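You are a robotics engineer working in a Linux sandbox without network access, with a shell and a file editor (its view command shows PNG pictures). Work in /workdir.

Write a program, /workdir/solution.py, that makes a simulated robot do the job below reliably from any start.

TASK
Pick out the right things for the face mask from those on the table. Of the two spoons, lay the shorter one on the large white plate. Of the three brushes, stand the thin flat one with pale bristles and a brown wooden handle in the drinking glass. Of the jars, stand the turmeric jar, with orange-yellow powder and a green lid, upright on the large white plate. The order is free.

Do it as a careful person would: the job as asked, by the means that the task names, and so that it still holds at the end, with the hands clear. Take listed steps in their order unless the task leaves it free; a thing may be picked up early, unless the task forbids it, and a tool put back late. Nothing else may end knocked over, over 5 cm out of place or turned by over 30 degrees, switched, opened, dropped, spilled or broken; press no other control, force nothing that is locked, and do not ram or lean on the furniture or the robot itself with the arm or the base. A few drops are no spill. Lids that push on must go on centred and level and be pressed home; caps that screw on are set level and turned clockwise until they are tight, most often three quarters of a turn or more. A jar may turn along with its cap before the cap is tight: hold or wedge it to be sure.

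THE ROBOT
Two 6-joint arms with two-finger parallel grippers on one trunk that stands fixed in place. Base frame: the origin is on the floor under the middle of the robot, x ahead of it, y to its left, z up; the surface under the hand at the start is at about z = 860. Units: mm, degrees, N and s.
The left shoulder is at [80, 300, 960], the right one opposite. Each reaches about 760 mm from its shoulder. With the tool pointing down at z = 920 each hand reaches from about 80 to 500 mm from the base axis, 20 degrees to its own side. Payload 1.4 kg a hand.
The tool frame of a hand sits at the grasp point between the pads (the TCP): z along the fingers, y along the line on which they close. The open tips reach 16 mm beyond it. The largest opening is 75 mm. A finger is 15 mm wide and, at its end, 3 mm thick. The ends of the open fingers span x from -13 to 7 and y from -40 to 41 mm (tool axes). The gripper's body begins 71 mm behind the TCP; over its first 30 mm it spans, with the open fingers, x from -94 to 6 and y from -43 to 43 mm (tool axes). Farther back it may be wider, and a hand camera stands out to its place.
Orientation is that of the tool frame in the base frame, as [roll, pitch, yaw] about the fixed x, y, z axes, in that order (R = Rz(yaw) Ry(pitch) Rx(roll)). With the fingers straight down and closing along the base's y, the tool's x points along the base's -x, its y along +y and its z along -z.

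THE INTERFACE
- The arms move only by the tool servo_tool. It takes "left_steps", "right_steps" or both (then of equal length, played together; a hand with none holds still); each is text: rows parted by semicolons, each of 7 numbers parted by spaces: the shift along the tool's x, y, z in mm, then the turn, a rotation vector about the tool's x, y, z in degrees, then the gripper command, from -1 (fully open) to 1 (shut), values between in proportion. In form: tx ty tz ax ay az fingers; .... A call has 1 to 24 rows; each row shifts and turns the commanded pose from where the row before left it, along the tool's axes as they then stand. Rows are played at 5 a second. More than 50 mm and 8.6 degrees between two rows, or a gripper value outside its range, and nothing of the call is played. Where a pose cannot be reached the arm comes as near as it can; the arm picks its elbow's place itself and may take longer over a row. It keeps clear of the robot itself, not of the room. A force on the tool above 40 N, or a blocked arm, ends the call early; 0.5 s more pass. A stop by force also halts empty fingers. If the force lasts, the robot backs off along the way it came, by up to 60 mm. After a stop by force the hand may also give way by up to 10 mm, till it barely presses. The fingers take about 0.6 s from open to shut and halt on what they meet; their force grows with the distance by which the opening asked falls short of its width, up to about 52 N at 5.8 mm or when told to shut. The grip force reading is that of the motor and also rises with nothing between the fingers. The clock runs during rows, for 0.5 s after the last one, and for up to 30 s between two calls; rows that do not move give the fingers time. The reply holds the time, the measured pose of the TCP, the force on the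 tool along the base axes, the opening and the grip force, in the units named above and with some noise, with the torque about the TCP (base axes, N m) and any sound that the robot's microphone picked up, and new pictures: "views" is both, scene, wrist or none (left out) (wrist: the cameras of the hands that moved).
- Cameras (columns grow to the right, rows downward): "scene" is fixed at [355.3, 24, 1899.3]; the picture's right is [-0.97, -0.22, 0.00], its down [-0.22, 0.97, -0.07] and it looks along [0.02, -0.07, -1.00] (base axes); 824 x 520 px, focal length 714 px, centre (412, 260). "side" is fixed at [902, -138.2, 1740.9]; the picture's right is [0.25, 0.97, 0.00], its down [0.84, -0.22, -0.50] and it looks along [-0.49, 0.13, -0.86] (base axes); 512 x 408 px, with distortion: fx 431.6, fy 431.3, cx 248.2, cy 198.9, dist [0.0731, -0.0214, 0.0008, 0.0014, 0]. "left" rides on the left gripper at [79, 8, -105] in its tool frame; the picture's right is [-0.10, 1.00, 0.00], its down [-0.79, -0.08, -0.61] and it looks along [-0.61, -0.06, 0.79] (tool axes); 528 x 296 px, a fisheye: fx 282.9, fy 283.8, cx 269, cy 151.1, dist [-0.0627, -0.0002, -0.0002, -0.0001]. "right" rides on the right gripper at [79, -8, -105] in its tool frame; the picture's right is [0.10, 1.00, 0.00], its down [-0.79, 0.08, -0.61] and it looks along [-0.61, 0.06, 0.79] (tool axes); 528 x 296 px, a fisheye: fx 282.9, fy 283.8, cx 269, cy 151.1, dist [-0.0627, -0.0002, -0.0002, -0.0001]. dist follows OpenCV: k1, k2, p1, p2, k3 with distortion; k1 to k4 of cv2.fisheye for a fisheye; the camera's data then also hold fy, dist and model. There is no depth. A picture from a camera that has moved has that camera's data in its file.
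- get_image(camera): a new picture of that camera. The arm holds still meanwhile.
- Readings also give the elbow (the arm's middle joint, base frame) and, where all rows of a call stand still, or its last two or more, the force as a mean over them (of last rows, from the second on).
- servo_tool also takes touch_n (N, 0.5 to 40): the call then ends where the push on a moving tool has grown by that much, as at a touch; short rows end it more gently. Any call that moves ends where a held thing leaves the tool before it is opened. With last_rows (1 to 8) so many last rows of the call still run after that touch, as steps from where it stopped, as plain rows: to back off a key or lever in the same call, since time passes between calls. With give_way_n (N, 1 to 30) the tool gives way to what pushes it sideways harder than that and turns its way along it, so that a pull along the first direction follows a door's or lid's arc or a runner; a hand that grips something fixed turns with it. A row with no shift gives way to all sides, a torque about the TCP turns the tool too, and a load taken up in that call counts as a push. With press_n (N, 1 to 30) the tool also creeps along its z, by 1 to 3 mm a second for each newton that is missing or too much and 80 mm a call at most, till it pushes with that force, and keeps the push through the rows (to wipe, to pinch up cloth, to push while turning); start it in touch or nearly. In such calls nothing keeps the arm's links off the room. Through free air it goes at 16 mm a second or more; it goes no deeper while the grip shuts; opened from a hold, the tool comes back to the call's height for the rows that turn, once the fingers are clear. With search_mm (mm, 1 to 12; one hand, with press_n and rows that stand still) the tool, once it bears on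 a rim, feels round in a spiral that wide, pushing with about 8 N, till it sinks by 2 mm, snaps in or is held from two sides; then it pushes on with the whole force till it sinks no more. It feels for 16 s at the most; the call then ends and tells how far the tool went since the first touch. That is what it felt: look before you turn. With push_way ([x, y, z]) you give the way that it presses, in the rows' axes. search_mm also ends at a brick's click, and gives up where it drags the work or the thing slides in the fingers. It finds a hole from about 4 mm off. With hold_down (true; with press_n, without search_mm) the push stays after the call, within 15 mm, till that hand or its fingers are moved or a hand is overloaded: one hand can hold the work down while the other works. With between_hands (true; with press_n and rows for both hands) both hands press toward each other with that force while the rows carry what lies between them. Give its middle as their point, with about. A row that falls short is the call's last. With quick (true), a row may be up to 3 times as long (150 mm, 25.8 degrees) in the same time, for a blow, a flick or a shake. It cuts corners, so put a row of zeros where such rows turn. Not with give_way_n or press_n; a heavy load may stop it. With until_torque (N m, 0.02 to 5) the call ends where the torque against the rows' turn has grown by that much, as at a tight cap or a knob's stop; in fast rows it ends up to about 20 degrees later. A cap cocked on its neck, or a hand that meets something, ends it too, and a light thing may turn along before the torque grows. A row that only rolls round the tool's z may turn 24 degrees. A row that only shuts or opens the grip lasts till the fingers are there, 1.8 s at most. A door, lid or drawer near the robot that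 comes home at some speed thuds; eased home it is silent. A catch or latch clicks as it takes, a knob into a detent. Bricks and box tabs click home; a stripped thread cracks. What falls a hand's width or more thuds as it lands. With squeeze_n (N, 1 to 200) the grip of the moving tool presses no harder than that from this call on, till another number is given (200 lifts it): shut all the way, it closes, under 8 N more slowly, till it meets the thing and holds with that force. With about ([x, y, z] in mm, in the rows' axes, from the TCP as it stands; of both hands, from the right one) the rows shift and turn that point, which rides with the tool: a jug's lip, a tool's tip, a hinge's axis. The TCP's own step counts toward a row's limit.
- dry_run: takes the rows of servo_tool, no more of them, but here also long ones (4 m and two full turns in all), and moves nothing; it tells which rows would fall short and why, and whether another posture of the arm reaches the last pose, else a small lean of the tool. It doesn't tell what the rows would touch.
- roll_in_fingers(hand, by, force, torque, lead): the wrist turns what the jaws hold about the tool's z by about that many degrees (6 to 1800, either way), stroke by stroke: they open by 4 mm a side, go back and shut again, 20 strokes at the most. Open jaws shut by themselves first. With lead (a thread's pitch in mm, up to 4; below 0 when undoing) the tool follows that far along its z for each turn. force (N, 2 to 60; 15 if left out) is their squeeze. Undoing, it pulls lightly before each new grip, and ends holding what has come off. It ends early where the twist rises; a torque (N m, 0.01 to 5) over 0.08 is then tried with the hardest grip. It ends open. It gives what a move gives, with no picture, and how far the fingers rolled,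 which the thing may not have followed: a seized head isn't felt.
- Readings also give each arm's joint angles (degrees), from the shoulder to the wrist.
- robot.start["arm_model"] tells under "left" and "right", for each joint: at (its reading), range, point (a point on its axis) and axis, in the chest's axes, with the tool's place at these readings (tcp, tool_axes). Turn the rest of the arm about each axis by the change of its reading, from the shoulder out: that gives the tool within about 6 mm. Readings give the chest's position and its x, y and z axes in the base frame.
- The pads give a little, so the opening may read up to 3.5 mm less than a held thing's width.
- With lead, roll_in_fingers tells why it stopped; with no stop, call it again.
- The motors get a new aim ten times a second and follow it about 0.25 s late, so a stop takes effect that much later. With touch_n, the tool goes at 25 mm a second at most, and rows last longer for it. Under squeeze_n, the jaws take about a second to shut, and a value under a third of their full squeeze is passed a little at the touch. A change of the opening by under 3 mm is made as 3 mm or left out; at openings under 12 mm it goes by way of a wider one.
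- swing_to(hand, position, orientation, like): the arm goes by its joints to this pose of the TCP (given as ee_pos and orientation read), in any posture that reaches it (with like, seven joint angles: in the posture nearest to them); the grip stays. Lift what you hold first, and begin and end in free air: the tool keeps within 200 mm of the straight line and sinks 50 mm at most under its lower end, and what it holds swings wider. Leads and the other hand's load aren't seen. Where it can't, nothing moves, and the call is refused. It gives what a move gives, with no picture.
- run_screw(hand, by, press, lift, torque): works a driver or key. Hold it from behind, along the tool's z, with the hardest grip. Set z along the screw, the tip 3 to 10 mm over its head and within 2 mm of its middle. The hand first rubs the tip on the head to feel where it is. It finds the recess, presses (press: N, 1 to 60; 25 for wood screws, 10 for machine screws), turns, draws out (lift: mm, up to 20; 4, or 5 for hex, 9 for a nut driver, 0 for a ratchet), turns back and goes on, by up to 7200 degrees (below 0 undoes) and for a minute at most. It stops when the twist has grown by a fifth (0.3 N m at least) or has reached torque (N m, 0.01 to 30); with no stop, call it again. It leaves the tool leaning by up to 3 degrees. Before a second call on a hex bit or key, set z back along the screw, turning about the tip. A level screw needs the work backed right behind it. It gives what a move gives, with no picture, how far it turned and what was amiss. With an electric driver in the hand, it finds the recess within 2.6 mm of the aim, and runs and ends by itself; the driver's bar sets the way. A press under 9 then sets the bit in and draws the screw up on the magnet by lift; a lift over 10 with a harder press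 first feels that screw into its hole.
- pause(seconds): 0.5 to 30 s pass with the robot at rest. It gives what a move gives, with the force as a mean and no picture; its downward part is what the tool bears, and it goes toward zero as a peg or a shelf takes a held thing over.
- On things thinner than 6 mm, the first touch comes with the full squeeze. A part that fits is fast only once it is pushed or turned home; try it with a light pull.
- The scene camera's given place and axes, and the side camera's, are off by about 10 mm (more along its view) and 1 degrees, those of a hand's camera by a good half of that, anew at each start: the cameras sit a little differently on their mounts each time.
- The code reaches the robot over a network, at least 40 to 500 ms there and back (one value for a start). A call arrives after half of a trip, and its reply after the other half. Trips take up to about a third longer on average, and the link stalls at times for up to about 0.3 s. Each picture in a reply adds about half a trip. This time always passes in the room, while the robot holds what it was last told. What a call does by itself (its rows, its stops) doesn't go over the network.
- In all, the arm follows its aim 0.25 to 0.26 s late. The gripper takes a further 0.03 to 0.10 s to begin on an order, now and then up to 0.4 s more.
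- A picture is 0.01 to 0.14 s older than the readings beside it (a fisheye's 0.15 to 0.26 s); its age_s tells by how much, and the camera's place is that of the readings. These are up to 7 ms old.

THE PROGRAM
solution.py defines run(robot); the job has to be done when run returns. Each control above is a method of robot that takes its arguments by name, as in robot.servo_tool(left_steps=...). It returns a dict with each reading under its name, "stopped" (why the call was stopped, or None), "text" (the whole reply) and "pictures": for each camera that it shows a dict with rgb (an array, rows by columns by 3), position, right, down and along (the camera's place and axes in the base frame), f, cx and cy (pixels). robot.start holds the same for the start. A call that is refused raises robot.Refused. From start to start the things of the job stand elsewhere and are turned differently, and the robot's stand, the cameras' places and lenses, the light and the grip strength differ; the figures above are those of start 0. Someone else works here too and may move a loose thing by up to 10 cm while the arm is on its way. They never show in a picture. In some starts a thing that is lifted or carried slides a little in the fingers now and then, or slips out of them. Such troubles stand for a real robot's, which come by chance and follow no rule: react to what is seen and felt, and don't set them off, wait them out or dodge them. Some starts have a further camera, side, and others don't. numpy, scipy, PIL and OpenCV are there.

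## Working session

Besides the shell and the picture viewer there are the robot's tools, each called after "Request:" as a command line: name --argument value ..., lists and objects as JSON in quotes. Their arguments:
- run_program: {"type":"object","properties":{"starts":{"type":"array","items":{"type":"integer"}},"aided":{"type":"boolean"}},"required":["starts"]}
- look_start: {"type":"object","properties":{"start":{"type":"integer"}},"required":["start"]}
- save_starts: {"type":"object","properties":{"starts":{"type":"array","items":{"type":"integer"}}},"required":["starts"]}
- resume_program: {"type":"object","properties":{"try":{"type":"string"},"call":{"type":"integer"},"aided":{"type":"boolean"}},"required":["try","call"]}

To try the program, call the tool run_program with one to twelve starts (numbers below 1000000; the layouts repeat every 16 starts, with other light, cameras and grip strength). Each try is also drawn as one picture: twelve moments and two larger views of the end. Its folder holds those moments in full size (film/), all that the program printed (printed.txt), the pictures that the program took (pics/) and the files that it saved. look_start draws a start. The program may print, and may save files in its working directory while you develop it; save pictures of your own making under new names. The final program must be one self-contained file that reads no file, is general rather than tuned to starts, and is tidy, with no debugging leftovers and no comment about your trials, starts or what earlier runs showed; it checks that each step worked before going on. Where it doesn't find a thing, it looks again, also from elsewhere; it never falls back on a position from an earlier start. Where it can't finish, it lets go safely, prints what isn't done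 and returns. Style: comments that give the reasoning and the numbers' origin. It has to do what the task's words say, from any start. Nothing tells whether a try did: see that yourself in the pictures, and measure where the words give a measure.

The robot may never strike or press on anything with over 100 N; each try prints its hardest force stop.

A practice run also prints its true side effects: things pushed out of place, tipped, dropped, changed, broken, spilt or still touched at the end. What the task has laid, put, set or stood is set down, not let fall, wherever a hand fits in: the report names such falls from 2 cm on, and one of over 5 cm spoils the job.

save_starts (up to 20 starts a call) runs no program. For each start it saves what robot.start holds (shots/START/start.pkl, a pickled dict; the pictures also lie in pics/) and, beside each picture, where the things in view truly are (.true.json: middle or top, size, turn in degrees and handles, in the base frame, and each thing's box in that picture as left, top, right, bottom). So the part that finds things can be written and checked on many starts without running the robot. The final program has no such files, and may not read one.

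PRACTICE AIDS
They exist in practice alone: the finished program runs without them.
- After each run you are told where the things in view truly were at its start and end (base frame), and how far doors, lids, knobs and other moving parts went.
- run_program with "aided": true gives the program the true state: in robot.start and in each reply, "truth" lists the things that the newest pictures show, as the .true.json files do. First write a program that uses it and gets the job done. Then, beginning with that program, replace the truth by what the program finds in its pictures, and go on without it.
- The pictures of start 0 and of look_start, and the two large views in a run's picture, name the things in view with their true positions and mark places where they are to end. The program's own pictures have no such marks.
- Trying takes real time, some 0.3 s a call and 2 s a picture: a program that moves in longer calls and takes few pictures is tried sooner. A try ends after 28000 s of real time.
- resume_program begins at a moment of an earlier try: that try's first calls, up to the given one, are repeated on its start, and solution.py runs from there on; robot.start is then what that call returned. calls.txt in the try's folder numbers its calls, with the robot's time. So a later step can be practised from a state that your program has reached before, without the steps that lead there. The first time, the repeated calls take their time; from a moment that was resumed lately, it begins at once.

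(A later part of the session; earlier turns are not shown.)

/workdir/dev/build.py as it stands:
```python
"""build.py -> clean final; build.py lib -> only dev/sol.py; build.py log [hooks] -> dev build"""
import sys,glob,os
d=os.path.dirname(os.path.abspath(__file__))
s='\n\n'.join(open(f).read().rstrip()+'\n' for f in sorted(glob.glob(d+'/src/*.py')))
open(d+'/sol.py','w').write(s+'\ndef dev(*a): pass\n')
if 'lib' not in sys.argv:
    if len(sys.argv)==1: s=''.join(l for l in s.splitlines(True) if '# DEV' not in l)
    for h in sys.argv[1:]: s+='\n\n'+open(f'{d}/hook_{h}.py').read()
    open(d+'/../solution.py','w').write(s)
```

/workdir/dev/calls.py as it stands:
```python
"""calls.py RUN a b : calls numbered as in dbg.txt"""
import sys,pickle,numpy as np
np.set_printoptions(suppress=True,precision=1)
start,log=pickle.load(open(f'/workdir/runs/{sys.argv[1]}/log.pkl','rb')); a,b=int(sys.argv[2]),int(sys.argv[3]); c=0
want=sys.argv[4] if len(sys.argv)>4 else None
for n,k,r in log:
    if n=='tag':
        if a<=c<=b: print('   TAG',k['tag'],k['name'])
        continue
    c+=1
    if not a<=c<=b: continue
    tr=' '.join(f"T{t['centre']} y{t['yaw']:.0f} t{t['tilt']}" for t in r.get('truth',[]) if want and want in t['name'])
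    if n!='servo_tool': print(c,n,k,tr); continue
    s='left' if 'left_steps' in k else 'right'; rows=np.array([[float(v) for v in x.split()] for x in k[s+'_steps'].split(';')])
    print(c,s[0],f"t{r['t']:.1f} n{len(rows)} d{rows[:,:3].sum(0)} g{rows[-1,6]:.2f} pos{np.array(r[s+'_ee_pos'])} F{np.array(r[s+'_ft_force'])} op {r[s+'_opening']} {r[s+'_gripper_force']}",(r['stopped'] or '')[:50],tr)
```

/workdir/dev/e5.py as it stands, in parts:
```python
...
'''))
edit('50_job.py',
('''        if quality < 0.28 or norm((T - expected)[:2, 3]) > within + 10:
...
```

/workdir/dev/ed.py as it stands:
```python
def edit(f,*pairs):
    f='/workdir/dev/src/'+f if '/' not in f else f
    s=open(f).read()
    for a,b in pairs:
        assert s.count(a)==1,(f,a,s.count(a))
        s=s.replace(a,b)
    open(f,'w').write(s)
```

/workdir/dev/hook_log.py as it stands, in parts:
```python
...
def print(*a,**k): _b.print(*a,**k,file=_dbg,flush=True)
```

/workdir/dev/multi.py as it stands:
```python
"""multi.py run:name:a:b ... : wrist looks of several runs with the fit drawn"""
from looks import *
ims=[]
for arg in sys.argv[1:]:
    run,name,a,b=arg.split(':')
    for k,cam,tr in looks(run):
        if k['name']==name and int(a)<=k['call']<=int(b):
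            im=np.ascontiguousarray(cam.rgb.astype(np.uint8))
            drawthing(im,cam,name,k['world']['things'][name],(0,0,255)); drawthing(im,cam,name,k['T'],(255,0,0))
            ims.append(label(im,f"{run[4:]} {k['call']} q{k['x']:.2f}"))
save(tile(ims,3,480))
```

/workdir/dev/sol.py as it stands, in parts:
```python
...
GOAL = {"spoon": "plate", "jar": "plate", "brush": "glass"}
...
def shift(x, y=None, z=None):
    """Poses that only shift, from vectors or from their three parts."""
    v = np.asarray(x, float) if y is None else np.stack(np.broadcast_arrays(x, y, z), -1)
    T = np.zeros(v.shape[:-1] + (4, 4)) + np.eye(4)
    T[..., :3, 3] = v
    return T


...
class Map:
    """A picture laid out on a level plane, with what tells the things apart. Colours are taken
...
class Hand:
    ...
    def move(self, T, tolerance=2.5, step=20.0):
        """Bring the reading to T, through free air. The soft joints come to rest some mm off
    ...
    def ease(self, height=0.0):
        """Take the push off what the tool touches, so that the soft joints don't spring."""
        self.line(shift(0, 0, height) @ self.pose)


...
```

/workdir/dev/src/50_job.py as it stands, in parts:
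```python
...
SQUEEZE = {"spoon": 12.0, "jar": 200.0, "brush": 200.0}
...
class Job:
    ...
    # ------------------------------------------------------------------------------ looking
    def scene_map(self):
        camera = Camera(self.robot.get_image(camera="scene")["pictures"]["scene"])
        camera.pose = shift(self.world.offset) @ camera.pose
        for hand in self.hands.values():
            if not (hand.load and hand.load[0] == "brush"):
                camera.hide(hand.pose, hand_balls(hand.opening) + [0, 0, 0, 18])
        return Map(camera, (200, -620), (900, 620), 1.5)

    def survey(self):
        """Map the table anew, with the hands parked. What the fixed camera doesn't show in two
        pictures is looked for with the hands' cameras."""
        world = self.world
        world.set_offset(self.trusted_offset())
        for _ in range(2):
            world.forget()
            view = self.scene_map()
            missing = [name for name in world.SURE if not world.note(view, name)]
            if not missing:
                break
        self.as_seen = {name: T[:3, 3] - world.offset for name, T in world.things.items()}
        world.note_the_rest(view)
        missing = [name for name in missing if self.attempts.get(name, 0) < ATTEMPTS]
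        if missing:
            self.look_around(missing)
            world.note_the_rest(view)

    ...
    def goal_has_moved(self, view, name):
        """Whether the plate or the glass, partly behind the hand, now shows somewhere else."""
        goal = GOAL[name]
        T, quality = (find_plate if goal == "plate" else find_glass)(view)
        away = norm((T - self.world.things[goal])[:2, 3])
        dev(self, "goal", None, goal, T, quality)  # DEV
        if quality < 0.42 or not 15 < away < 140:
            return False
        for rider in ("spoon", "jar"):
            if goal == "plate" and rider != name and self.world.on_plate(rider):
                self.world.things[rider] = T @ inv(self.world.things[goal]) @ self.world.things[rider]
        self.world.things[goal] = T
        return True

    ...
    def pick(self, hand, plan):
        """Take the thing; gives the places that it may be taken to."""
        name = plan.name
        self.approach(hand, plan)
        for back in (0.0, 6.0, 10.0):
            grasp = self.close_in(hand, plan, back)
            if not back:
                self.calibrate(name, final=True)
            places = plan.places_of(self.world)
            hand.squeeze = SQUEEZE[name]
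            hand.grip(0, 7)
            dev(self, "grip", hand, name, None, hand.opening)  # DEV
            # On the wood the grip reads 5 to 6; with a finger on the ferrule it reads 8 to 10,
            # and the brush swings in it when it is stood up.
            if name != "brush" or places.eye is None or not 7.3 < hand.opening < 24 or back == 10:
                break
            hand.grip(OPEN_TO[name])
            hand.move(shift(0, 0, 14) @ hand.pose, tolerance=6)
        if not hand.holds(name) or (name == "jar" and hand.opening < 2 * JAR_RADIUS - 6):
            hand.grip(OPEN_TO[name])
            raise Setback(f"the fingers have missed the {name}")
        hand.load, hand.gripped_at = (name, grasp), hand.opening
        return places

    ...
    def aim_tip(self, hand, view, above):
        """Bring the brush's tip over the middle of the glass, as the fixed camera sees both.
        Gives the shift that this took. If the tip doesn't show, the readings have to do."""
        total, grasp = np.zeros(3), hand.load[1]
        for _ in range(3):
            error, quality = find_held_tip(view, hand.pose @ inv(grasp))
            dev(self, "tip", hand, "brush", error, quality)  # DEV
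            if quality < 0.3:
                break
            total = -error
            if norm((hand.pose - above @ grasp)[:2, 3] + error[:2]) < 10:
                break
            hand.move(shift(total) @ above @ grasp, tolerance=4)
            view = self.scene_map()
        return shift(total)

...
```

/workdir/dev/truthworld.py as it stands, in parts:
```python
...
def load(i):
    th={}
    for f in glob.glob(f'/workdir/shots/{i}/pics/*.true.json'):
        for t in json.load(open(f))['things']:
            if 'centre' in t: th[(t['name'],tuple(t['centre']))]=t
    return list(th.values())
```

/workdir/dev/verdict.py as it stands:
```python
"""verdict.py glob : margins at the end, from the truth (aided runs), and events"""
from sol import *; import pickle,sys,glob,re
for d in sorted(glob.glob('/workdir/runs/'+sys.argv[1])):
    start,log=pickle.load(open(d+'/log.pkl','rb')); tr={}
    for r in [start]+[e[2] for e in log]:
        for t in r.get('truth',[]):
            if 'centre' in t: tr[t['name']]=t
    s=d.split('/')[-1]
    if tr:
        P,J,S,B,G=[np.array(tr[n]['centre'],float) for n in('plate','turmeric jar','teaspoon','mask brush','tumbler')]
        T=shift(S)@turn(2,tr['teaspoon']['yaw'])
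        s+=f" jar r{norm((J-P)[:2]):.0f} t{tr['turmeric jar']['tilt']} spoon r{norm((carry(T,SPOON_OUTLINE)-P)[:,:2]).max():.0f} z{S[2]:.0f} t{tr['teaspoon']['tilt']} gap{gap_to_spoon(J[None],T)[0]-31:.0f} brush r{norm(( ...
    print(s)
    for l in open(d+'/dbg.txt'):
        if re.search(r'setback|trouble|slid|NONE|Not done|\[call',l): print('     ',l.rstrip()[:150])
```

```bash
cd /workdir/dev; cat > e7.py <<'E'
from ed import edit
edit('50_job.py',
('''    def scene_map(self):
''','''    def scene_map(self, around=None):
        """All of the table in reach, or the part round one of the things."""
'''),
('''        return Map(camera, (200, -620), (900, 620), 1.5)
''','''        if around is None:
            return Map(camera, (200, -620), (900, 620), 1.5)
        middle = self.world.things[around][:2, 3]
        return Map(camera, middle - 250, middle + 250, 1.5)
'''),
('''        if quality < 0.42 or not 15 < away < 140:
''','''        # Under the hand the plate scores 0.4 to 0.6 and the glass 0.65 and more; rings that
        # are neither score up to 0.3 and 0.4.
        if quality < (0.34 if goal == "plate" else 0.5) or not 15 < away < 140:
'''),
('''            hand.move(shift(total) @ above @ grasp, tolerance=4)
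            view = self.scene_map()
''','''            hand.move(shift(total) @ above @ grasp, tolerance=4)
            view = self.scene_map("glass")
'''),
('''            view = self.scene_map()
            if not self.goal_has_moved''','''            view = self.scene_map(GOAL[name])
            if not self.goal_has_moved'''))
E
python3 e7.py; python3 build.py log dev; cat moved.py; python3 moved.py '01[12379]_*' | cut -c1-150
```

```text
"""moved.py glob: jumps of true poses while not held"""
import sys,glob,pickle,numpy as np
for d in sorted(glob.glob('/workdir/runs/'+sys.argv[1])):
    start,log=pickle.load(open(d+'/log.pkl','rb')); last={t['name']:t for t in start.get('truth',[]) if 'centre' in t}; held=set(); out=[]; c=0
    for n,k,r in log:
        if n=='tag':
            if k['tag']=='grip': held.add({'brush':'mask brush','spoon':'teaspoon','jar':'turmeric jar'}[k['name']])
            continue
        c+=1
        for t in r.get('truth',[]):
            if t['name'] in('mask brush','teaspoon','turmeric jar','tumbler','plate'):
                p=last.get(t['name'])
                if p and t['name'] not in held and np.linalg.norm(np.subtract(t['centre'],p['centre']))>2.5:
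                    out.append(f"{t['name']} c{c} {p['centre'][:2]}->{t['centre'][:2]} {np.linalg.norm(np.subtract(t['centre'],p['centre'])):.0f}mm {t['yaw']-p['yaw']:.0f}deg")
                last[t['name']]=t
    print(d.split('/')[-1],'; '.join(out))
011_start0 mask brush c100 [340.0, -202.0]->[345.0, -202.0] 5mm -1deg
011_start1 teaspoon c20 [441.0, 211.0]->[440.0, 207.0] 4mm 3deg; turmeric jar c54 [450.0, 63.0]->[447.0, 62.0] 3mm 0deg; mask brush c98 [491.0, -67.0]
011_start2 teaspoon c20 [435.0, 230.0]->[439.0, 230.0] 4mm -1deg; turmeric jar c42 [419.0, -41.0]->[421.0, -45.0] 4mm -8deg; turmeric jar c60 [421.0, 
012_start3 teaspoon c8 [473.0, 76.0]->[479.0, 151.0] 75mm -3deg; teaspoon c31 [479.0, 151.0]->[477.0, 148.0] 4mm 0deg; turmeric jar c59 [463.0, -180.0
012_start4 teaspoon c21 [418.0, 194.0]->[401.0, 192.0] 17mm 4deg; turmeric jar c52 [445.0, -41.0]->[443.0, -43.0] 3mm 0deg; mask brush c96 [458.0, -22
012_start5 teaspoon c20 [428.0, 289.0]->[435.0, 290.0] 7mm 4deg; turmeric jar c52 [374.0, -32.0]->[372.0, -35.0] 4mm 2deg; mask brush c109 [409.0, -10
012_start6 teaspoon c21 [449.0, 163.0]->[448.0, 159.0] 4mm 2deg; turmeric jar c51 [386.0, -248.0]->[389.0, -245.0] 4mm 0deg; mask brush c93 [383.0, -3
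012_start7 mask brush c93 [612.0, -102.0]->[658.0, -160.0] 74mm -5deg
012_start8 teaspoon c21 [455.0, 251.0]->[449.0, 250.0] 6mm -2deg; turmeric jar c52 [482.0, 54.0]->[481.0, 51.0] 3mm 0deg
012_start9 
013_start10 teaspoon c20 [432.0, 97.0]->[428.0, 95.0] 4mm -4deg; mask brush c120 [459.0, -315.0]->[450.0, -306.0] 13mm 1deg
013_start11 teaspoon c21 [372.0, 249.0]->[362.0, 254.0] 11mm -2deg; mask brush c98 [393.0, -193.0]->[390.0, -191.0] 4mm 1deg
013_start12 teaspoon c14 [355.0, 235.0]->[417.0, 256.0] 65mm 7deg; turmeric jar c88 [416.0, -32.0]->[414.0, -34.0] 3mm 0deg; mask brush c132 [417.0, -
013_start13 mask brush c88 [419.0, -196.0]->[416.0, -190.0] 7mm -1deg; tumbler c156 [632.0, -211.0]->[636.0, -213.0] 4mm -3deg
013_start14 mask brush c95 [406.0, -195.0]->[413.0, -199.0] 8mm 2deg
013_start15 teaspoon c20 [479.0, 308.0]->[484.0, 307.0] 5mm 2deg
013_start16 teaspoon c21 [353.0, 154.0]->[351.0, 151.0] 4mm -2deg; mask brush c108 [340.0, -202.0]->[346.0, -202.0] 6mm -1deg
013_start17 teaspoon c20 [441.0, 211.0]->[440.0, 207.0] 4mm 2deg
013_start19 teaspoon c8 [473.0, 76.0]->[504.0, 28.0] 57mm -1deg; teaspoon c27 [504.0, 28.0]->[497.0, 31.0] 8mm -3deg; turmeric jar c82 [463.0, -180.0]
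013_start23 teaspoon c21 [416.0, 329.0]->[423.0, 332.0] 8mm -3deg
017_start18 teaspoon c20 [435.0, 230.0]->[438.0, 230.0] 3mm -3deg; turmeric jar c48 [419.0, -41.0]->[416.0, -44.0] 4mm 0deg; mask brush c91 [495.0, -1
017_start20 teaspoon c8 [418.0, 194.0]->[430.0, 97.0] 98mm 1deg; teaspoon c29 [430.0, 97.0]->[425.0, 94.0] 6mm 5deg; turmeric jar c63 [445.0, -41.0]->
017_start21 teaspoon c38 [428.0, 289.0]->[434.0, 290.0] 6mm 3deg; mask brush c109 [409.0, -109.0]->[445.0, -159.0] 62mm -8deg; mask brush c130 [445.0,
017_start22 teaspoon c21 [449.0, 163.0]->[448.0, 158.0] 5mm 3deg; plate c24 [612.0, -13.0]->[563.0, 24.0] 61mm -1deg; mask brush c116 [383.0, -338.0]-
017_start24 teaspoon c21 [455.0, 251.0]->[446.0, 251.0] 9mm -5deg; mask brush c96 [511.0, -111.0]->[514.0, -112.0] 3mm 1deg
017_start25 mask brush c123 [449.0, -232.0]->[445.0, -232.0] 4mm -1deg
017_start26 teaspoon c20 [432.0, 97.0]->[428.0, 93.0] 6mm -3deg; mask brush c94 [459.0, -315.0]->[452.0, -310.0] 9mm 1deg
017_start27 teaspoon c8 [372.0, 249.0]->[447.0, 241.0] 75mm -7deg; teaspoon c9 [447.0, 241.0]->[468.0, 238.0] 21mm 1deg; teaspoon c30 [468.0, 238.0]->
017_start28 mask brush c95 [417.0, -284.0]->[418.0, -289.0] 5mm 2deg
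017_start29 mask brush c88 [419.0, -196.0]->[416.0, -191.0] 6mm 1deg
017_start30 teaspoon c20 [454.0, 136.0]->[457.0, 135.0] 3mm 0deg; mask brush c102 [406.0, -195.0]->[411.0, -198.0] 6mm 2deg
017_start7 teaspoon c8 [416.0, 329.0]->[452.0, 394.0] 74mm 8deg; teaspoon c9 [452.0, 394.0]->[456.0, 403.0] 10mm 2deg; teaspoon c28 [456.0, 403.0]->[4
019_start20 teaspoon c21 [418.0, 194.0]->[406.0, 193.0] 13mm 10deg; mask brush c122 [458.0, -227.0]->[463.0, -224.0] 6mm 1deg
019_start31 turmeric jar c44 [432.0, 11.0]->[436.0, 13.0] 5mm 0deg; mask brush c87 [508.0, -208.0]->[508.0, -212.0] 4mm -1deg
019_start32 mask brush c93 [340.0, -202.0]->[345.0, -202.0] 5mm -2deg
019_start33 teaspoon c8 [441.0, 211.0]->[514.0, 237.0] 77mm 14deg; mask brush c106 [491.0, -67.0]->[491.0, -59.0] 8mm 1deg
019_start34 teaspoon c19 [435.0, 230.0]->[440.0, 231.0] 5mm -2deg; turmeric jar c46 [419.0, -41.0]->[416.0, -46.0] 6mm -1deg; mask brush c88 [495.0, -
019_start35 teaspoon c8 [473.0, 76.0]->[450.0, 18.0] 62mm 7deg; teaspoon c30 [450.0, 18.0]->[447.0, 15.0] 4mm -3deg; turmeric jar c60 [463.0, -180.0]-
019_start36 teaspoon c22 [418.0, 194.0]->[406.0, 193.0] 13mm 9deg; turmeric jar c57 [445.0, -41.0]->[442.0, -44.0] 4mm 0deg; mask brush c101 [458.0, -
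019_start37 teaspoon c21 [428.0, 289.0]->[433.0, 290.0] 5mm 2deg; mask brush c111 [409.0, -109.0]->[409.0, -105.0] 4mm 2deg
019_start38 
019_start39 teaspoon c22 [416.0, 329.0]->[420.0, 331.0] 4mm -2deg
019_start40 teaspoon c8 [455.0, 251.0]->[488.0, 331.0] 87mm -4deg; teaspoon c29 [488.0, 331.0]->[479.0, 331.0] 9mm 0deg; turmeric jar c64 [482.0, 54.0
019_start41 mask brush c90 [449.0, -232.0]->[453.0, -164.0] 68mm 3deg; mask brush c91 [453.0, -164.0]->[455.0, -141.0] 23mm 1deg
```

```bash
cd /workdir/dev; grep "spoon" ../runs/019_start36/dbg.txt | grep -v note | head -8 | cut -c1-160; python3 calls.py 019_start36 8 24 teasp | cut -c1-170; python3 multi.py 019_start36:spoon:7:22 012_start4:spoon:7:22
```

```text
  5 t11 plan spoon left cost 0.22 lean 15 direct
  7 t18 locate spoon q0.99 [412.3 201.5 860. ] y-84 d[1.7 7.2 0. ] TRUE [418. 194. 867.] y-86 t0
 10 t22 locate spoon q0.87 [411.4 202.1 860. ] y-84 d[-1.1  1.   0. ] TRUE [418. 194. 867.] y-86 t0
 21 t36 locate spoon q0.85 [414.4 199.  860.3] y-85 d[ 2.9 -2.7  0.3] TRUE [418. 194. 867.] y-86 t0
 21 t36 off spoon [-0.8 -2.2  0. ]
 21 t36 offset spoon [4. 6. 0.]
 22 t41 grip spoon 2.9 F8.8 offset [3.8 6.3]
 40 t68 down spoon True rest [680.5  72.8 872.6] y60 miss [ 3.2 -0.6 -6.6] op 2.5 TRUE [674.  76. 875.] y69 t44
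8 l t20.4 n6 d[-12.2   4.3  35.2] g-0.01 pos[399.  199.4 919.4] F[-1.5  0.2  0.4] op 38.2 0.1  T[418.0, 194.0, 867.0] y-86 t0
9 l t21.8 n3 d[1.3 1.7 3.5] g-0.01 pos[401.9 199.8 916.3] F[-1.7  0.5  2.4] op 38.2 0.1  T[418.0, 194.0, 867.0] y-86 t0
10 get_image {'camera': 'left'} T[418.0, 194.0, 867.0] y-86 t0
   TAG locate spoon
11 l t24.4 n4 d[ 3.6  9.5 15.9] g-0.01 pos[412.2 200.2 899.9] F[-2.   0.9 -0.7] op 38.2 0.0  T[418.0, 194.0, 867.0] y-86 t0
12 l t25.6 n2 d[ 1.1 -0.4  3.3] g-0.01 pos[411.9 200.8 897.2] F[0.6 0.  1.7] op 38.2 0.0  T[418.0, 194.0, 867.0] y-86 t0
13 l t26.8 n2 d[ 0.8 -0.2  3.4] g-0.01 pos[412.3 200.8 894.4] F[ 1.1 -0.4  2. ] op 38.2 0.0  T[418.0, 194.0, 867.0] y-86 t0
14 l t28.1 n2 d[ 0.8 -0.5  3.4] g-0.01 pos[411.9 200.8 890.5] F[0.1 0.3 2.4] op 38.2 0.0  T[418.0, 194.0, 867.0] y-86 t0
15 l t29.2 n2 d[ 0.8 -0.2  3.4] g-0.01 pos[411.7 200.8 887.3] F[0.7 0.4 1.6] op 38.2 0.0  T[418.0, 194.0, 867.0] y-86 t0
16 l t30.5 n2 d[ 0.8 -0.1  3.4] g-0.01 pos[410.8 200.7 884.1] F[ 0.  -0.1  2.1] op 38.2 0.1  T[418.0, 194.0, 867.0] y-86 t0
17 l t31.7 n2 d[0.8 0.4 3.4] g-0.01 pos[411.5 200.6 880.6] F[ 0.2 -0.5  1.1] op 38.2 0.0  T[418.0, 194.0, 867.0] y-86 t0
18 l t32.9 n2 d[0.9 0.  3.4] g-0.01 pos[411.7 199.9 876.4] F[-0.2  0.   1.6] op 38.2 0.0  T[418.0, 194.0, 867.0] y-86 t0
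19 l t34.2 n2 d[ 1.3 -0.   3.3] g-0.01 pos[411.9 200.3 876.1] F[ 1.  -0.3  4.5] op 38.2 0.1  T[418.0, 194.0, 867.0] y-86 t0
20 l t35.5 n2 d[ 1.1 -0.2  3.3] g-0.01 pos[411.9 200.1 876. ] F[ 2.3 -1.2  7.1] op 38.2 0.2  T[418.0, 194.0, 867.0] y-86 t0
21 get_image {'camera': 'left'} T[418.0, 194.0, 867.0] y-86 t0
   TAG locate spoon
   TAG off spoon
   TAG offset spoon
22 l t40.9 n7 d[0. 0. 0.] g1.00 pos[401.5 199.  875.4] F[-2.9  0.1  6.2] op 2.9 8.8  T[406.0, 193.0, 871.0] y-77 t92
   TAG grip spoon
23 l t42.9 n6 d[-11.   -5.1 -39. ] g1.00 pos[403.2 199.2 899. ] F[ 0.3 -0.1 -1.9] op 2.5 8.6  T[408.0, 193.0, 894.0] y-77 t91
24 l t44.3 n3 d[ -3.   -2.  -10.9] g1.00 pos[402.9 199.4 910.4] F[ 0.7 -0.1 -1.7] op 2.5 8.5  T[408.0, 193.0, 905.0] y-77 t91
```

View /workdir/dev/out/s.png

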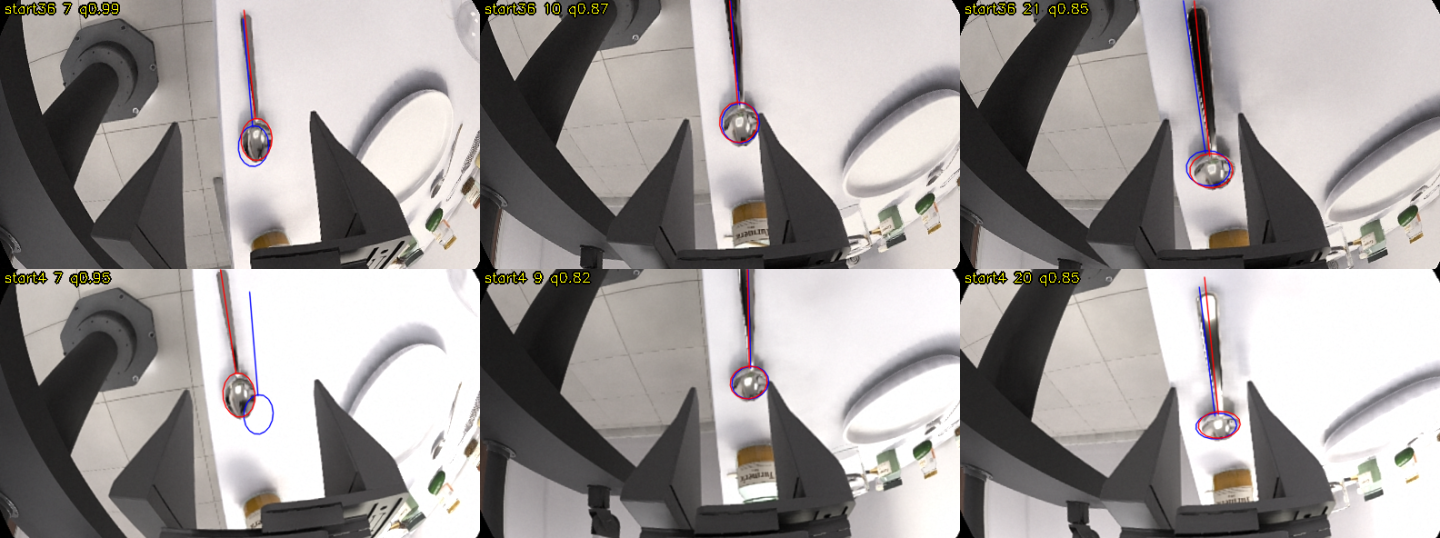

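```bash
cd /workdir/dev; cat > e8.py <<'E'
from ed import edit
edit('50_job.py',
('''            hand.squeeze = SQUEEZE[name]
''','''            if name != "jar":       # a finger pressed on the table would stick as they close
                hand.ease(-2.0)
            hand.squeeze = SQUEEZE[name]
'''))
E
python3 e8.py; python3 build.py log dev; cat > grips.py <<'E'
"""grips.py glob: what the grip does to flat things: push, tilt, opening, rise of the hand"""
import sys,glob,pickle,numpy as np
R={'spoon':[],'brush':[]}
for d in sorted(glob.glob('/workdir/runs/'+sys.argv[1])):
    start,log=pickle.load(open(d+'/log.pkl','rb')); tr={}
    for n,k,r in log:
        for t in r.get('truth',[]): tr[t['name']]=t
        if n=='tag' and k['name'] in R:
            t=tr.get({'brush':'mask brush','spoon':'teaspoon'}[k['name']])
            if k['tag']=='off': a,p=t,k['pose']
            if k['tag']=='grip': R[k['name']].append((np.hypot(*np.subtract(t['centre'],a['centre'])[:2]),np.hypot(*(k['pose']-p)[:2,3]),(k['pose']-p)[2,3],t['tilt'],k['x']))
for n,v in R.items():
    v=np.array(v); print(n,len(v)); 
    for i,l in enumerate(['push','hand shift','rise','tilt','opening']): print('  ',l,np.percentile(v[:,i],[0,10,50,90,100]).round(1))
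E
python3 grips.py '01[79]_*'
```

```text
spoon 27
   push [ 0.   1.   4.2  9.7 12. ]
   hand shift [ 0.3  0.9  3.   7.6 11.2]
   rise [-1.4 -1.1 -0.3  0.   0. ]
   tilt [ 1.   5.  14.  28.4 95. ]
   opening [2.6 4.9 5.2 5.7 6. ]
brush 36
   push [ 0.   1.5  4.3  8.3 14. ]
   hand shift [0.1 0.7 2.9 6.7 8.3]
   rise [-2.6 -0.7 -0.2  0.1  0.3]
   tilt [0. 0. 0. 1. 1.]
   opening [5.7 5.8 6.  6.1 6.2]
```

Request:
run_program --starts '[42,43,44,45,46,47,48,49,50,51,52,53]' --aided true

```text
start 42: the program ran to its end; ended at 298 s after 194 calls; force stops 0; side effects: none; picture: runs/020_start42/film.png
truly, at the start (base frame, mm): mask brush middle [459.0, -315.0, 864.0], turned 49.0 degrees; tumbler middle [588.0, -220.0, 906.0], turned 114.0 degrees; turmeric jar middle [440.0, -102.0, 906.0], turned 87.0 degrees; plate middle [651.0, -4.0, 871.0], turned 8.0 degrees; teaspoon middle [432.0, 97.0, 867.0], turned 121.0 degrees; small glass bowl middle [740.0, 200.0, 884.0], turned -90.0 degrees; tea strainer middle [730.0, 400.0, 884.0], turned 75.0 degrees; makeup brush middle [620.0, -450.0, 876.0], turned 0.0 degrees; lid middle [440.0, -102.0, 949.0], turned 87.0 degrees; sponge middle [730.0, 570.0, 876.0]
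truly, at the end (base frame, mm): mask brush middle [605.0, -231.0, 938.0], turned -23.0 degrees; tumbler middle [588.0, -220.0, 906.0], turned 114.0 degrees; turmeric jar middle [604.0, -6.0, 912.0], turned 42.0 degrees; plate middle [651.0, -4.0, 871.0], turned 8.0 degrees; teaspoon middle [679.0, -7.0, 873.0], turned 92.0 degrees; makeup brush middle [620.0, -450.0, 876.0], turned 0.0 degrees

start 43: the program ran to its end; ended at 180 s after 121 calls; force stops 0; side effects: none; picture: runs/020_start43/film.png
truly, at the start (base frame, mm): mask brush middle [393.0, -193.0, 864.0], turned 50.0 degrees; tumbler middle [581.0, -8.0, 906.0], turned -122.0 degrees; turmeric jar middle [462.0, -41.0, 906.0], turned -60.0 degrees; plate middle [651.0, 207.0, 871.0], turned 98.0 degrees; teaspoon middle [372.0, 249.0, 867.0], turned 66.0 degrees; makeup brush middle [570.0, -200.0, 876.0], turned 0.0 degrees; lid middle [462.0, -41.0, 949.0], turned -60.0 degrees; kitchen scale tare button middle [640.0, -459.0, 879.0], slid to -0.0 (shut 0.0, open 2.0); small glass bowl middle [690.0, 450.0, 884.0], turned -90.0 degrees; kitchen scale middle [730.0, -410.0, 869.0], turned -94.0 degrees; spoon middle [790.0, 170.0, 869.0], turned -90.0 degrees; makeup brush middle [790.0, -230.0, 876.0], turned 0.0 degrees; green clay jar middle [750.0, -50.0, 906.0], turned -90.0 degrees; lid middle [750.0, -50.0, 949.0], turned -90.0 degrees
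truly, at the end (base frame, mm): mask brush middle [598.0, 4.0, 937.0], turned 35.0 degrees; tumbler middle [581.0, -8.0, 906.0], turned -122.0 degrees; turmeric jar middle [612.0, 227.0, 912.0], turned -74.0 degrees; plate middle [651.0, 207.0, 871.0], turned 98.0 degrees; teaspoon middle [679.0, 192.0, 873.0], turned 57.0 degrees; kitchen scale tare button middle [640.0, -459.0, 879.0], slid to -0.0 (shut 0.0, open 2.0)
truly, parts that move: kitchen scale tare button slides from 0 (shut) to 2 (open) mm: -0 at the start, -0 to -0 on the way, -0 at the end

start 44: the program ran to its end; ended at 185 s after 115 calls; force stops 0; side effects: none; picture: runs/020_start44/film.png
truly, at the start (base frame, mm): mask brush middle [417.0, -284.0, 864.0], turned 4.0 degrees; tumbler middle [471.0, -168.0, 906.0], turned 36.0 degrees; turmeric jar middle [416.0, -32.0, 906.0], turned -153.0 degrees; plate middle [632.0, 53.0, 871.0], turned -165.0 degrees; teaspoon middle [355.0, 235.0, 867.0], turned 115.0 degrees; small glass bowl middle [640.0, 300.0, 884.0], turned -90.0 degrees; kitchen scale tare button middle [590.0, -609.0, 879.0], slid to -0.0 (shut 0.0, open 2.0); makeup brush middle [520.0, -350.0, 876.0], turned 0.0 degrees; tea strainer middle [630.0, 500.0, 884.0], turned 75.0 degrees; lid middle [416.0, -32.0, 949.0], turned -153.0 degrees; kitchen scale middle [680.0, -560.0, 869.0], turned -94.0 degrees; large glass bowl middle [800.0, 335.0, 895.0], turned -90.0 degrees; sponge middle [630.0, 670.0, 876.0]
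truly, at the end (base frame, mm): mask brush middle [491.0, -165.0, 938.0], turned 4.0 degrees; tumbler middle [471.0, -168.0, 906.0], turned 36.0 degrees; turmeric jar middle [607.0, 60.0, 912.0], turned -133.0 degrees; plate middle [632.0, 53.0, 871.0], turned -165.0 degrees; teaspoon middle [674.0, 34.0, 873.0], turned 60.0 degrees; makeup brush middle [520.0, -350.0, 876.0], turned 0.0 degrees; kitchen scale tare button middle [590.0, -609.0, 879.0], slid to -0.0 (shut 0.0, open 2.0); tea strainer middle [630.0, 500.0, 884.0], turned 75.0 degrees; sponge middle [630.0, 670.0, 876.0]
truly, parts that move: kitchen scale tare button slides from 0 (shut) to 2 (open) mm: -0 at the start, -0 to -0 on the way, -0 at the end

start 45: the program ran to its end; ended at 228 s after 152 calls; force stops 0; side effects: none; picture: runs/020_start45/film.png
truly, at the start (base frame, mm): mask brush middle [419.0, -196.0, 864.0], turned -156.0 degrees; tumbler middle [632.0, -211.0, 906.0], turned 83.0 degrees; turmeric jar middle [463.0, 34.0, 906.0], turned -82.0 degrees; plate middle [681.0, 105.0, 871.0], turned 6.0 degrees; teaspoon middle [483.0, 163.0, 867.0], turned -88.0 degrees; makeup brush middle [570.0, -300.0, 876.0], turned 0.0 degrees; lid middle [463.0, 34.0, 949.0], turned -82.0 degrees; small glass bowl middle [690.0, 350.0, 884.0], turned -90.0 degrees; kitchen scale tare button middle [640.0, -559.0, 879.0], slid to -0.0 (shut 0.0, open 2.0); green clay jar middle [750.0, -150.0, 906.0], turned -90.0 degrees; lid middle [750.0, -150.0, 949.0], turned -90.0 degrees; kitchen scale middle [730.0, -510.0, 869.0], turned -94.0 degrees; tea strainer middle [680.0, 550.0, 884.0], turned 75.0 degrees; makeup brush middle [790.0, -330.0, 876.0], turned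 0.0 degrees
truly, at the end (base frame, mm): mask brush middle [653.0, -209.0, 938.0], turned 22.0 degrees; tumbler middle [632.0, -211.0, 906.0], turned 83.0 degrees; turmeric jar middle [654.0, 130.0, 912.0], turned -72.0 degrees; plate middle [681.0, 105.0, 871.0], turned 5.0 degrees; teaspoon middle [708.0, 93.0, 873.0], turned 54.0 degrees; kitchen scale tare button middle [640.0, -559.0, 879.0], slid to -0.0 (shut 0.0, open 2.0); makeup brush middle [570.0, -300.0, 876.0], turned 0.0 degrees
truly, parts that move: kitchen scale tare button slides from 0 (shut) to 2 (open) mm: -0 at the start, -0 to -0 on the way, -0 at the end

start 46: the program ran to its end; ended at 192 s after 113 calls; force stops 0; side effects: none; picture: runs/020_start46/film.png
truly, at the start (base frame, mm): mask brush middle [406.0, -195.0, 864.0], turned 58.0 degrees; tumbler middle [643.0, -137.0, 906.0], turned -148.0 degrees; turmeric jar middle [507.0, -98.0, 906.0], turned -5.0 degrees; plate middle [655.0, 141.0, 871.0], turned 5.0 degrees; teaspoon middle [454.0, 136.0, 867.0], turned -117.0 degrees; makeup brush middle [570.0, -300.0, 876.0], turned 0.0 degrees; lid middle [507.0, -98.0, 949.0], turned -5.0 degrees; small glass bowl middle [690.0, 350.0, 884.0], turned -90.0 degrees; kitchen scale tare button middle [640.0, -559.0, 879.0], slid to -0.0 (shut 0.0, open 2.0); green clay jar middle [750.0, -150.0, 906.0], turned -90.0 degrees; lid middle [750.0, -150.0, 949.0], turned -90.0 degrees; kitchen scale middle [730.0, -510.0, 869.0], turned -94.0 degrees; tea strainer middle [680.0, 550.0, 884.0], turned 75.0 degrees; makeup brush middle [790.0, -330.0, 876.0], turned 0.0 degrees
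truly, at the end (base frame, mm): mask brush middle [663.0, -133.0, 938.0], turned 24.0 degrees; tumbler middle [643.0, -137.0, 906.0], turned -148.0 degrees; turmeric jar middle [638.0, 166.0, 912.0], turned 5.0 degrees; plate middle [655.0, 141.0, 871.0], turned 5.0 degrees; teaspoon middle [694.0, 121.0, 873.0], turned -123.0 degrees; makeup brush middle [570.0, -300.0, 876.0], turned 0.0 degrees
truly, parts that move: kitchen scale tare button slides from 0 (shut) to 2 (open) mm: -0 at the start, -0 to -0 on the way, -0 at the end

start 47: the program ran to its end; ended at 282 s after 181 calls; force stops 0; side effects: none; picture: runs/020_start47/film.png
truly, at the start (base frame, mm): mask brush middle [508.0, -208.0, 864.0], turned 175.0 degrees; tumbler middle [689.0, -102.0, 906.0], turned 147.0 degrees; turmeric jar middle [432.0, 11.0, 906.0], turned -120.0 degrees; plate middle [709.0, 130.0, 871.0], turned 40.0 degrees; teaspoon middle [479.0, 308.0, 867.0], turned 82.0 degrees; makeup brush middle [620.0, -300.0, 876.0], turned 0.0 degrees; lid middle [432.0, 11.0, 949.0], turned -120.0 degrees; small glass bowl middle [740.0, 350.0, 884.0], turned -90.0 degrees; kitchen scale tare button middle [690.0, -559.0, 879.0], slid to -0.0 (shut 0.0, open 2.0); green clay jar middle [800.0, -150.0, 906.0], turned -90.0 degrees; lid middle [800.0, -150.0, 949.0], turned -90.0 degrees; kitchen scale middle [780.0, -510.0, 869.0], turned -94.0 degrees; tea strainer middle [730.0, 550.0, 884.0], turned 75.0 degrees
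truly, at the end (base frame, mm): mask brush middle [676.0, -118.0, 938.0], turned -119.0 degrees; tumbler middle [689.0, -102.0, 906.0], turned 147.0 degrees; turmeric jar middle [668.0, 148.0, 912.0], turned -80.0 degrees; plate middle [709.0, 130.0, 871.0], turned 40.0 degrees; teaspoon middle [719.0, 112.0, 873.0], turned -126.0 degrees
truly, parts that move: kitchen scale tare button slides from 0 (shut) to 2 (open) mm: -0 at the start, -0 to -0 on the way, -0 at the end

start 48: the program ran to its end; ended at 179 s after 116 calls; force stops 0; side effects: none; picture: runs/020_start48/film.png
truly, at the start (base frame, mm): mask brush middle [340.0, -202.0, 864.0], turned -86.0 degrees; tumbler middle [549.0, -157.0, 906.0], turned 27.0 degrees; turmeric jar middle [421.0, -173.0, 906.0], turned 81.0 degrees; plate middle [611.0, 80.0, 871.0], turned -56.0 degrees; teaspoon middle [353.0, 154.0, 867.0], turned 149.0 degrees; lid middle [421.0, -173.0, 949.0], turned 81.0 degrees; makeup brush middle [520.0, -350.0, 876.0], turned 0.0 degrees; small glass bowl middle [640.0, 300.0, 884.0], turned -90.0 degrees; green clay jar middle [700.0, -200.0, 906.0], turned -90.0 degrees; lid middle [700.0, -200.0, 949.0], turned -90.0 degrees; tea strainer middle [630.0, 500.0, 884.0], turned 75.0 degrees; kitchen scale tare button middle [590.0, -609.0, 879.0], slid to -0.0 (shut 0.0, open 2.0); makeup brush middle [740.0, -380.0, 876.0], turned 0.0 degrees; kitchen scale middle [680.0, -560.0, 869.0], turned -94.0 degrees; large glass bowl middle [800.0, 335.0, 895.0], turned -90.0 degrees; sponge middle [630.0, 670.0, 876.0]
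truly, at the end (base frame, mm): mask brush middle [569.0, -154.0, 938.0], turned 11.0 degrees; tumbler middle [549.0, -157.0, 906.0], turned 27.0 degrees; turmeric jar middle [581.0, 85.0, 912.0], turned 121.0 degrees; plate middle [611.0, 80.0, 871.0], turned -56.0 degrees; teaspoon middle [643.0, 77.0, 873.0], turned -98.0 degrees; makeup brush middle [520.0, -350.0, 876.0], turned 0.0 degrees; kitchen scale tare button middle [590.0, -609.0, 879.0], slid to -0.0 (shut 0.0, open 2.0); tea strainer middle [630.0, 500.0, 884.0], turned 75.0 degrees
truly, parts that move: kitchen scale tare button slides from 0 (shut) to 2 (open) mm: -0 at the start, -0 to -0 on the way, -0 at the end

start 49: the program ran to its end; ended at 227 s after 155 calls; force stops 0; side effects: none; picture: runs/020_start49/film.png
truly, at the start (base frame, mm): mask brush middle [491.0, -67.0, 864.0], turned 178.0 degrees; tumbler middle [581.0, 17.0, 906.0], turned 58.0 degrees; turmeric jar middle [450.0, 63.0, 906.0], turned -117.0 degrees; plate middle [743.0, 246.0, 871.0], turned -103.0 degrees; teaspoon middle [441.0, 211.0, 867.0], turned -40.0 degrees; lid middle [450.0, 63.0, 949.0], turned -117.0 degrees; makeup brush middle [620.0, -200.0, 876.0], turned 0.0 degrees; kitchen scale tare button middle [690.0, -459.0, 879.0], slid to -0.0 (shut 0.0, open 2.0); small glass bowl middle [740.0, 450.0, 884.0], turned -90.0 degrees; kitchen scale middle [780.0, -410.0, 869.0], turned -94.0 degrees
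truly, at the end (base frame, mm): mask brush middle [594.0, 33.0, 938.0], turned 49.0 degrees; tumbler middle [581.0, 17.0, 906.0], turned 58.0 degrees; turmeric jar middle [700.0, 262.0, 912.0], turned -54.0 degrees; plate middle [743.0, 246.0, 871.0], turned -103.0 degrees; teaspoon middle [762.0, 226.0, 873.0], turned 47.0 degrees
truly, parts that move: kitchen scale tare button slides from 0 (shut) to 2 (open) mm: -0 at the start, -0 to -0 on the way, -0 at the end

start 50: the program ran to its end; ended at 225 s after 156 calls; force stops 0; side effects: none; picture: runs/020_start50/film.png
truly, at the start (base frame, mm): mask brush middle [495.0, -198.0, 864.0], turned 150.0 degrees; tumbler middle [658.0, -217.0, 906.0], turned 84.0 degrees; turmeric jar middle [419.0, -41.0, 906.0], turned 173.0 degrees; plate middle [669.0, 58.0, 871.0], turned 134.0 degrees; teaspoon middle [435.0, 230.0, 867.0], turned -82.0 degrees; makeup brush middle [620.0, -300.0, 876.0], turned 0.0 degrees; lid middle [419.0, -41.0, 949.0], turned 173.0 degrees; small glass bowl middle [740.0, 350.0, 884.0], turned -90.0 degrees; kitchen scale tare button middle [690.0, -559.0, 879.0], slid to -0.0 (shut 0.0, open 2.0); green clay jar middle [800.0, -150.0, 906.0], turned -90.0 degrees; lid middle [800.0, -150.0, 949.0], turned -90.0 degrees; kitchen scale middle [780.0, -510.0, 869.0], turned -94.0 degrees; tea strainer middle [730.0, 550.0, 884.0], turned 75.0 degrees
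truly, at the end (base frame, mm): mask brush middle [656.0, -237.0, 937.0], turned -97.0 degrees; tumbler middle [658.0, -217.0, 906.0], turned 84.0 degrees; turmeric jar middle [638.0, 70.0, 912.0], turned -179.0 degrees; plate middle [669.0, 58.0, 871.0], turned 134.0 degrees; teaspoon middle [695.0, 28.0, 873.0], turned 47.0 degrees
truly, parts that move: kitchen scale tare button slides from 0 (shut) to 2 (open) mm: -0 at the start, -0 to -0 on the way, -0 at the end

start 51: the program ran to its end; ended at 266 s after 159 calls; force stops 0; side effects: none; picture: runs/020_start51/film.png
truly, at the start (base frame, mm): mask brush middle [517.0, -275.0, 864.0], turned -172.0 degrees; tumbler middle [619.0, -178.0, 906.0], turned -117.0 degrees; turmeric jar middle [463.0, -180.0, 906.0], turned -169.0 degrees; plate middle [688.0, 103.0, 871.0], turned 5.0 degrees; teaspoon middle [473.0, 76.0, 867.0], turned 111.0 degrees; small glass bowl middle [740.0, 300.0, 884.0], turned -90.0 degrees; kitchen scale tare button middle [690.0, -609.0, 879.0], slid to -0.0 (shut 0.0, open 2.0); makeup brush middle [620.0, -350.0, 876.0], turned 0.0 degrees; lid middle [463.0, -180.0, 949.0], turned -169.0 degrees; tea strainer middle [730.0, 500.0, 884.0], turned 75.0 degrees
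truly, at the end (base frame, mm): mask brush middle [639.0, -181.0, 938.0], turned 1.0 degrees; tumbler middle [619.0, -178.0, 906.0], turned -116.0 degrees; turmeric jar middle [657.0, 138.0, 912.0], turned -138.0 degrees; plate middle [688.0, 103.0, 871.0], turned 5.0 degrees; teaspoon middle [705.0, 81.0, 873.0], turned -145.0 degrees; makeup brush middle [620.0, -350.0, 876.0], turned 0.0 degrees
truly, parts that move: kitchen scale tare button slides from 0 (shut) to 2 (open) mm: -0 at the start, -0 to -0 on the way, -0 at the end

start 52: the program ran to its end; ended at 216 s after 125 calls; force stops 0; side effects: none; picture: runs/020_start52/film.png
truly, at the start (base frame, mm): mask brush middle [458.0, -227.0, 864.0], turned 129.0 degrees; tumbler middle [621.0, -109.0, 906.0], turned 6.0 degrees; turmeric jar middle [445.0, -41.0, 906.0], turned -167.0 degrees; plate middle [654.0, 83.0, 871.0], turned 81.0 degrees; teaspoon middle [418.0, 194.0, 867.0], turned -86.0 degrees; makeup brush middle [620.0, -350.0, 876.0], turned 0.0 degrees; lid middle [445.0, -41.0, 949.0], turned -167.0 degrees; small glass bowl middle [740.0, 300.0, 884.0], turned -90.0 degrees; tea strainer middle [730.0, 500.0, 884.0], turned 75.0 degrees; green clay jar middle [800.0, -200.0, 906.0], turned -90.0 degrees; lid middle [800.0, -200.0, 949.0], turned -90.0 degrees; kitchen scale tare button middle [690.0, -609.0, 879.0], slid to -0.0 (shut 0.0, open 2.0)
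truly, at the end (base frame, mm): mask brush middle [638.0, -98.0, 937.0], turned 32.0 degrees; tumbler middle [621.0, -109.0, 906.0], turned 6.0 degrees; turmeric jar middle [621.0, 107.0, 912.0], turned -157.0 degrees; plate middle [654.0, 83.0, 871.0], turned 81.0 degrees; teaspoon middle [682.0, 78.0, 873.0], turned 60.0 degrees
truly, parts that move: kitchen scale tare button slides from 0 (shut) to 2 (open) mm: -0 at the start, -0 to -0 on the way, -0 at the end

start 53: the program ran to its end; ended at 273 s after 166 calls; force stops 0; side effects: none; picture: runs/020_start53/film.png
truly, at the start (base frame, mm): mask brush middle [409.0, -109.0, 864.0], turned 6.0 degrees; tumbler middle [509.0, -3.0, 906.0], turned -59.0 degrees; turmeric jar middle [374.0, -32.0, 906.0], turned 3.0 degrees; plate middle [584.0, 181.0, 871.0], turned 87.0 degrees; teaspoon middle [428.0, 289.0, 867.0], turned 99.0 degrees; makeup brush middle [520.0, -200.0, 876.0], turned 0.0 degrees; kitchen scale tare button middle [590.0, -459.0, 879.0], slid to -0.0 (shut 0.0, open 2.0); lid middle [374.0, -32.0, 949.0], turned 3.0 degrees; kitchen scale middle [680.0, -410.0, 869.0], turned -94.0 degrees; small glass bowl middle [640.0, 450.0, 884.0], turned -90.0 degrees; makeup brush middle [740.0, -230.0, 876.0], turned 0.0 degrees; green clay jar middle [700.0, -50.0, 906.0], turned -90.0 degrees; lid middle [700.0, -50.0, 949.0], turned -90.0 degrees
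truly, at the end (base frame, mm): mask brush middle [516.0, 16.0, 937.0], turned 73.0 degrees; tumbler middle [509.0, -3.0, 906.0], turned -59.0 degrees; turmeric jar middle [623.0, 164.0, 912.0], turned 42.0 degrees; plate middle [584.0, 181.0, 871.0], turned 87.0 degrees; teaspoon middle [570.0, 183.0, 873.0], turned -108.0 degrees; kitchen scale tare button middle [590.0, -459.0, 879.0], slid to -0.0 (shut 0.0, open 2.0); small glass bowl middle [640.0, 450.0, 884.0], turned -90.0 degrees; tea strainer middle [630.0, 650.0, 884.0], turned 75.0 degrees; makeup brush middle [520.0, -200.0, 876.0], turned 0.0 degrees
truly, parts that move: kitchen scale tare button slides from 0 (shut) to 2 (open) mm: -0 at the start, -0 to -0 on the way, -0 at the end
```

```bash
cd /workdir/dev; python3 verdict.py '020_*'; python3 grips.py '020_*'
```

```text
020_start42 jar r47 t0 spoon r79 z873 t13 gap36 brush r20 z938
        9 t18 setback spoon the spoon is not where it was at [414.9  97.7 911.2] op 37.9
       30 t52 setback spoon stopped in row 5 (left hand): the held thing left the tool; the commanded pose is now the measured one at [436.8 146.5 903.4] op
       53 t90 setback spoon stopped in row 8 (left hand): the held thing left the tool; the commanded pose is now the measured one at [486.8 112.  931.5] op
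      103 t171 setback jar stopped in row 4 (right hand): the held thing left the tool; the commanded pose is now the measured one at [447.6 -98.2 927.3] op
020_start43 jar r44 t0 spoon r77 z873 t13 gap39 brush r21 z937
020_start44 jar r26 t0 spoon r86 z873 t5 gap35 brush r20 z938
020_start45 jar r37 t0 spoon r80 z873 t13 gap29 brush r21 z938
020_start46 jar r30 t0 spoon r86 z873 t13 gap35 brush r20 z938
020_start47 jar r45 t0 spoon r79 z873 t13 gap26 brush r21 z938
       43 t72 setback jar the jar is not where it was at [380.8 100.9 989.9] op 74.9
       49 t86 setback jar the jar is not where it was at [381.7 102.  987.6] op 74.9
       55 t101 setback jar the jar is not where it was at [382.7 100.2 988. ] op 74.9
020_start48 jar r30 t0 spoon r78 z873 t13 gap27 brush r20 z938
020_start49 jar r46 t0 spoon r77 z873 t0 gap34 brush r21 z938
020_start50 jar r33 t0 spoon r84 z873 t13 gap34 brush r20 z937
020_start51 jar r47 t0 spoon r77 z873 t5 gap35 brush r20 z938
020_start52 jar r41 t0 spoon r82 z873 t18 gap31 brush r20 z937
020_start53 jar r43 t0 spoon r72 z873 t13 gap20 brush r20 z937
spoon 14
   push [0.  1.  2.1 3.1 5. ]
   hand shift [0.  0.3 0.6 1.1 1.4]
   rise [0.3 0.3 0.5 0.7 0.7]
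   tilt [ 0.   1.3 12.  17.  19. ]
   opening [4.8 5.  5.4 5.7 5.8]
brush 18
   push [0.  0.  2.6 5.  7.1]
   hand shift [0.1 0.2 0.7 2.5 3.4]
   rise [-0.3  0.4  0.6  0.9  2.3]
   tilt [0.  0.  0.  0.3 1. ]
   opening [5.7 5.7 6.  6.1 6.1]
```

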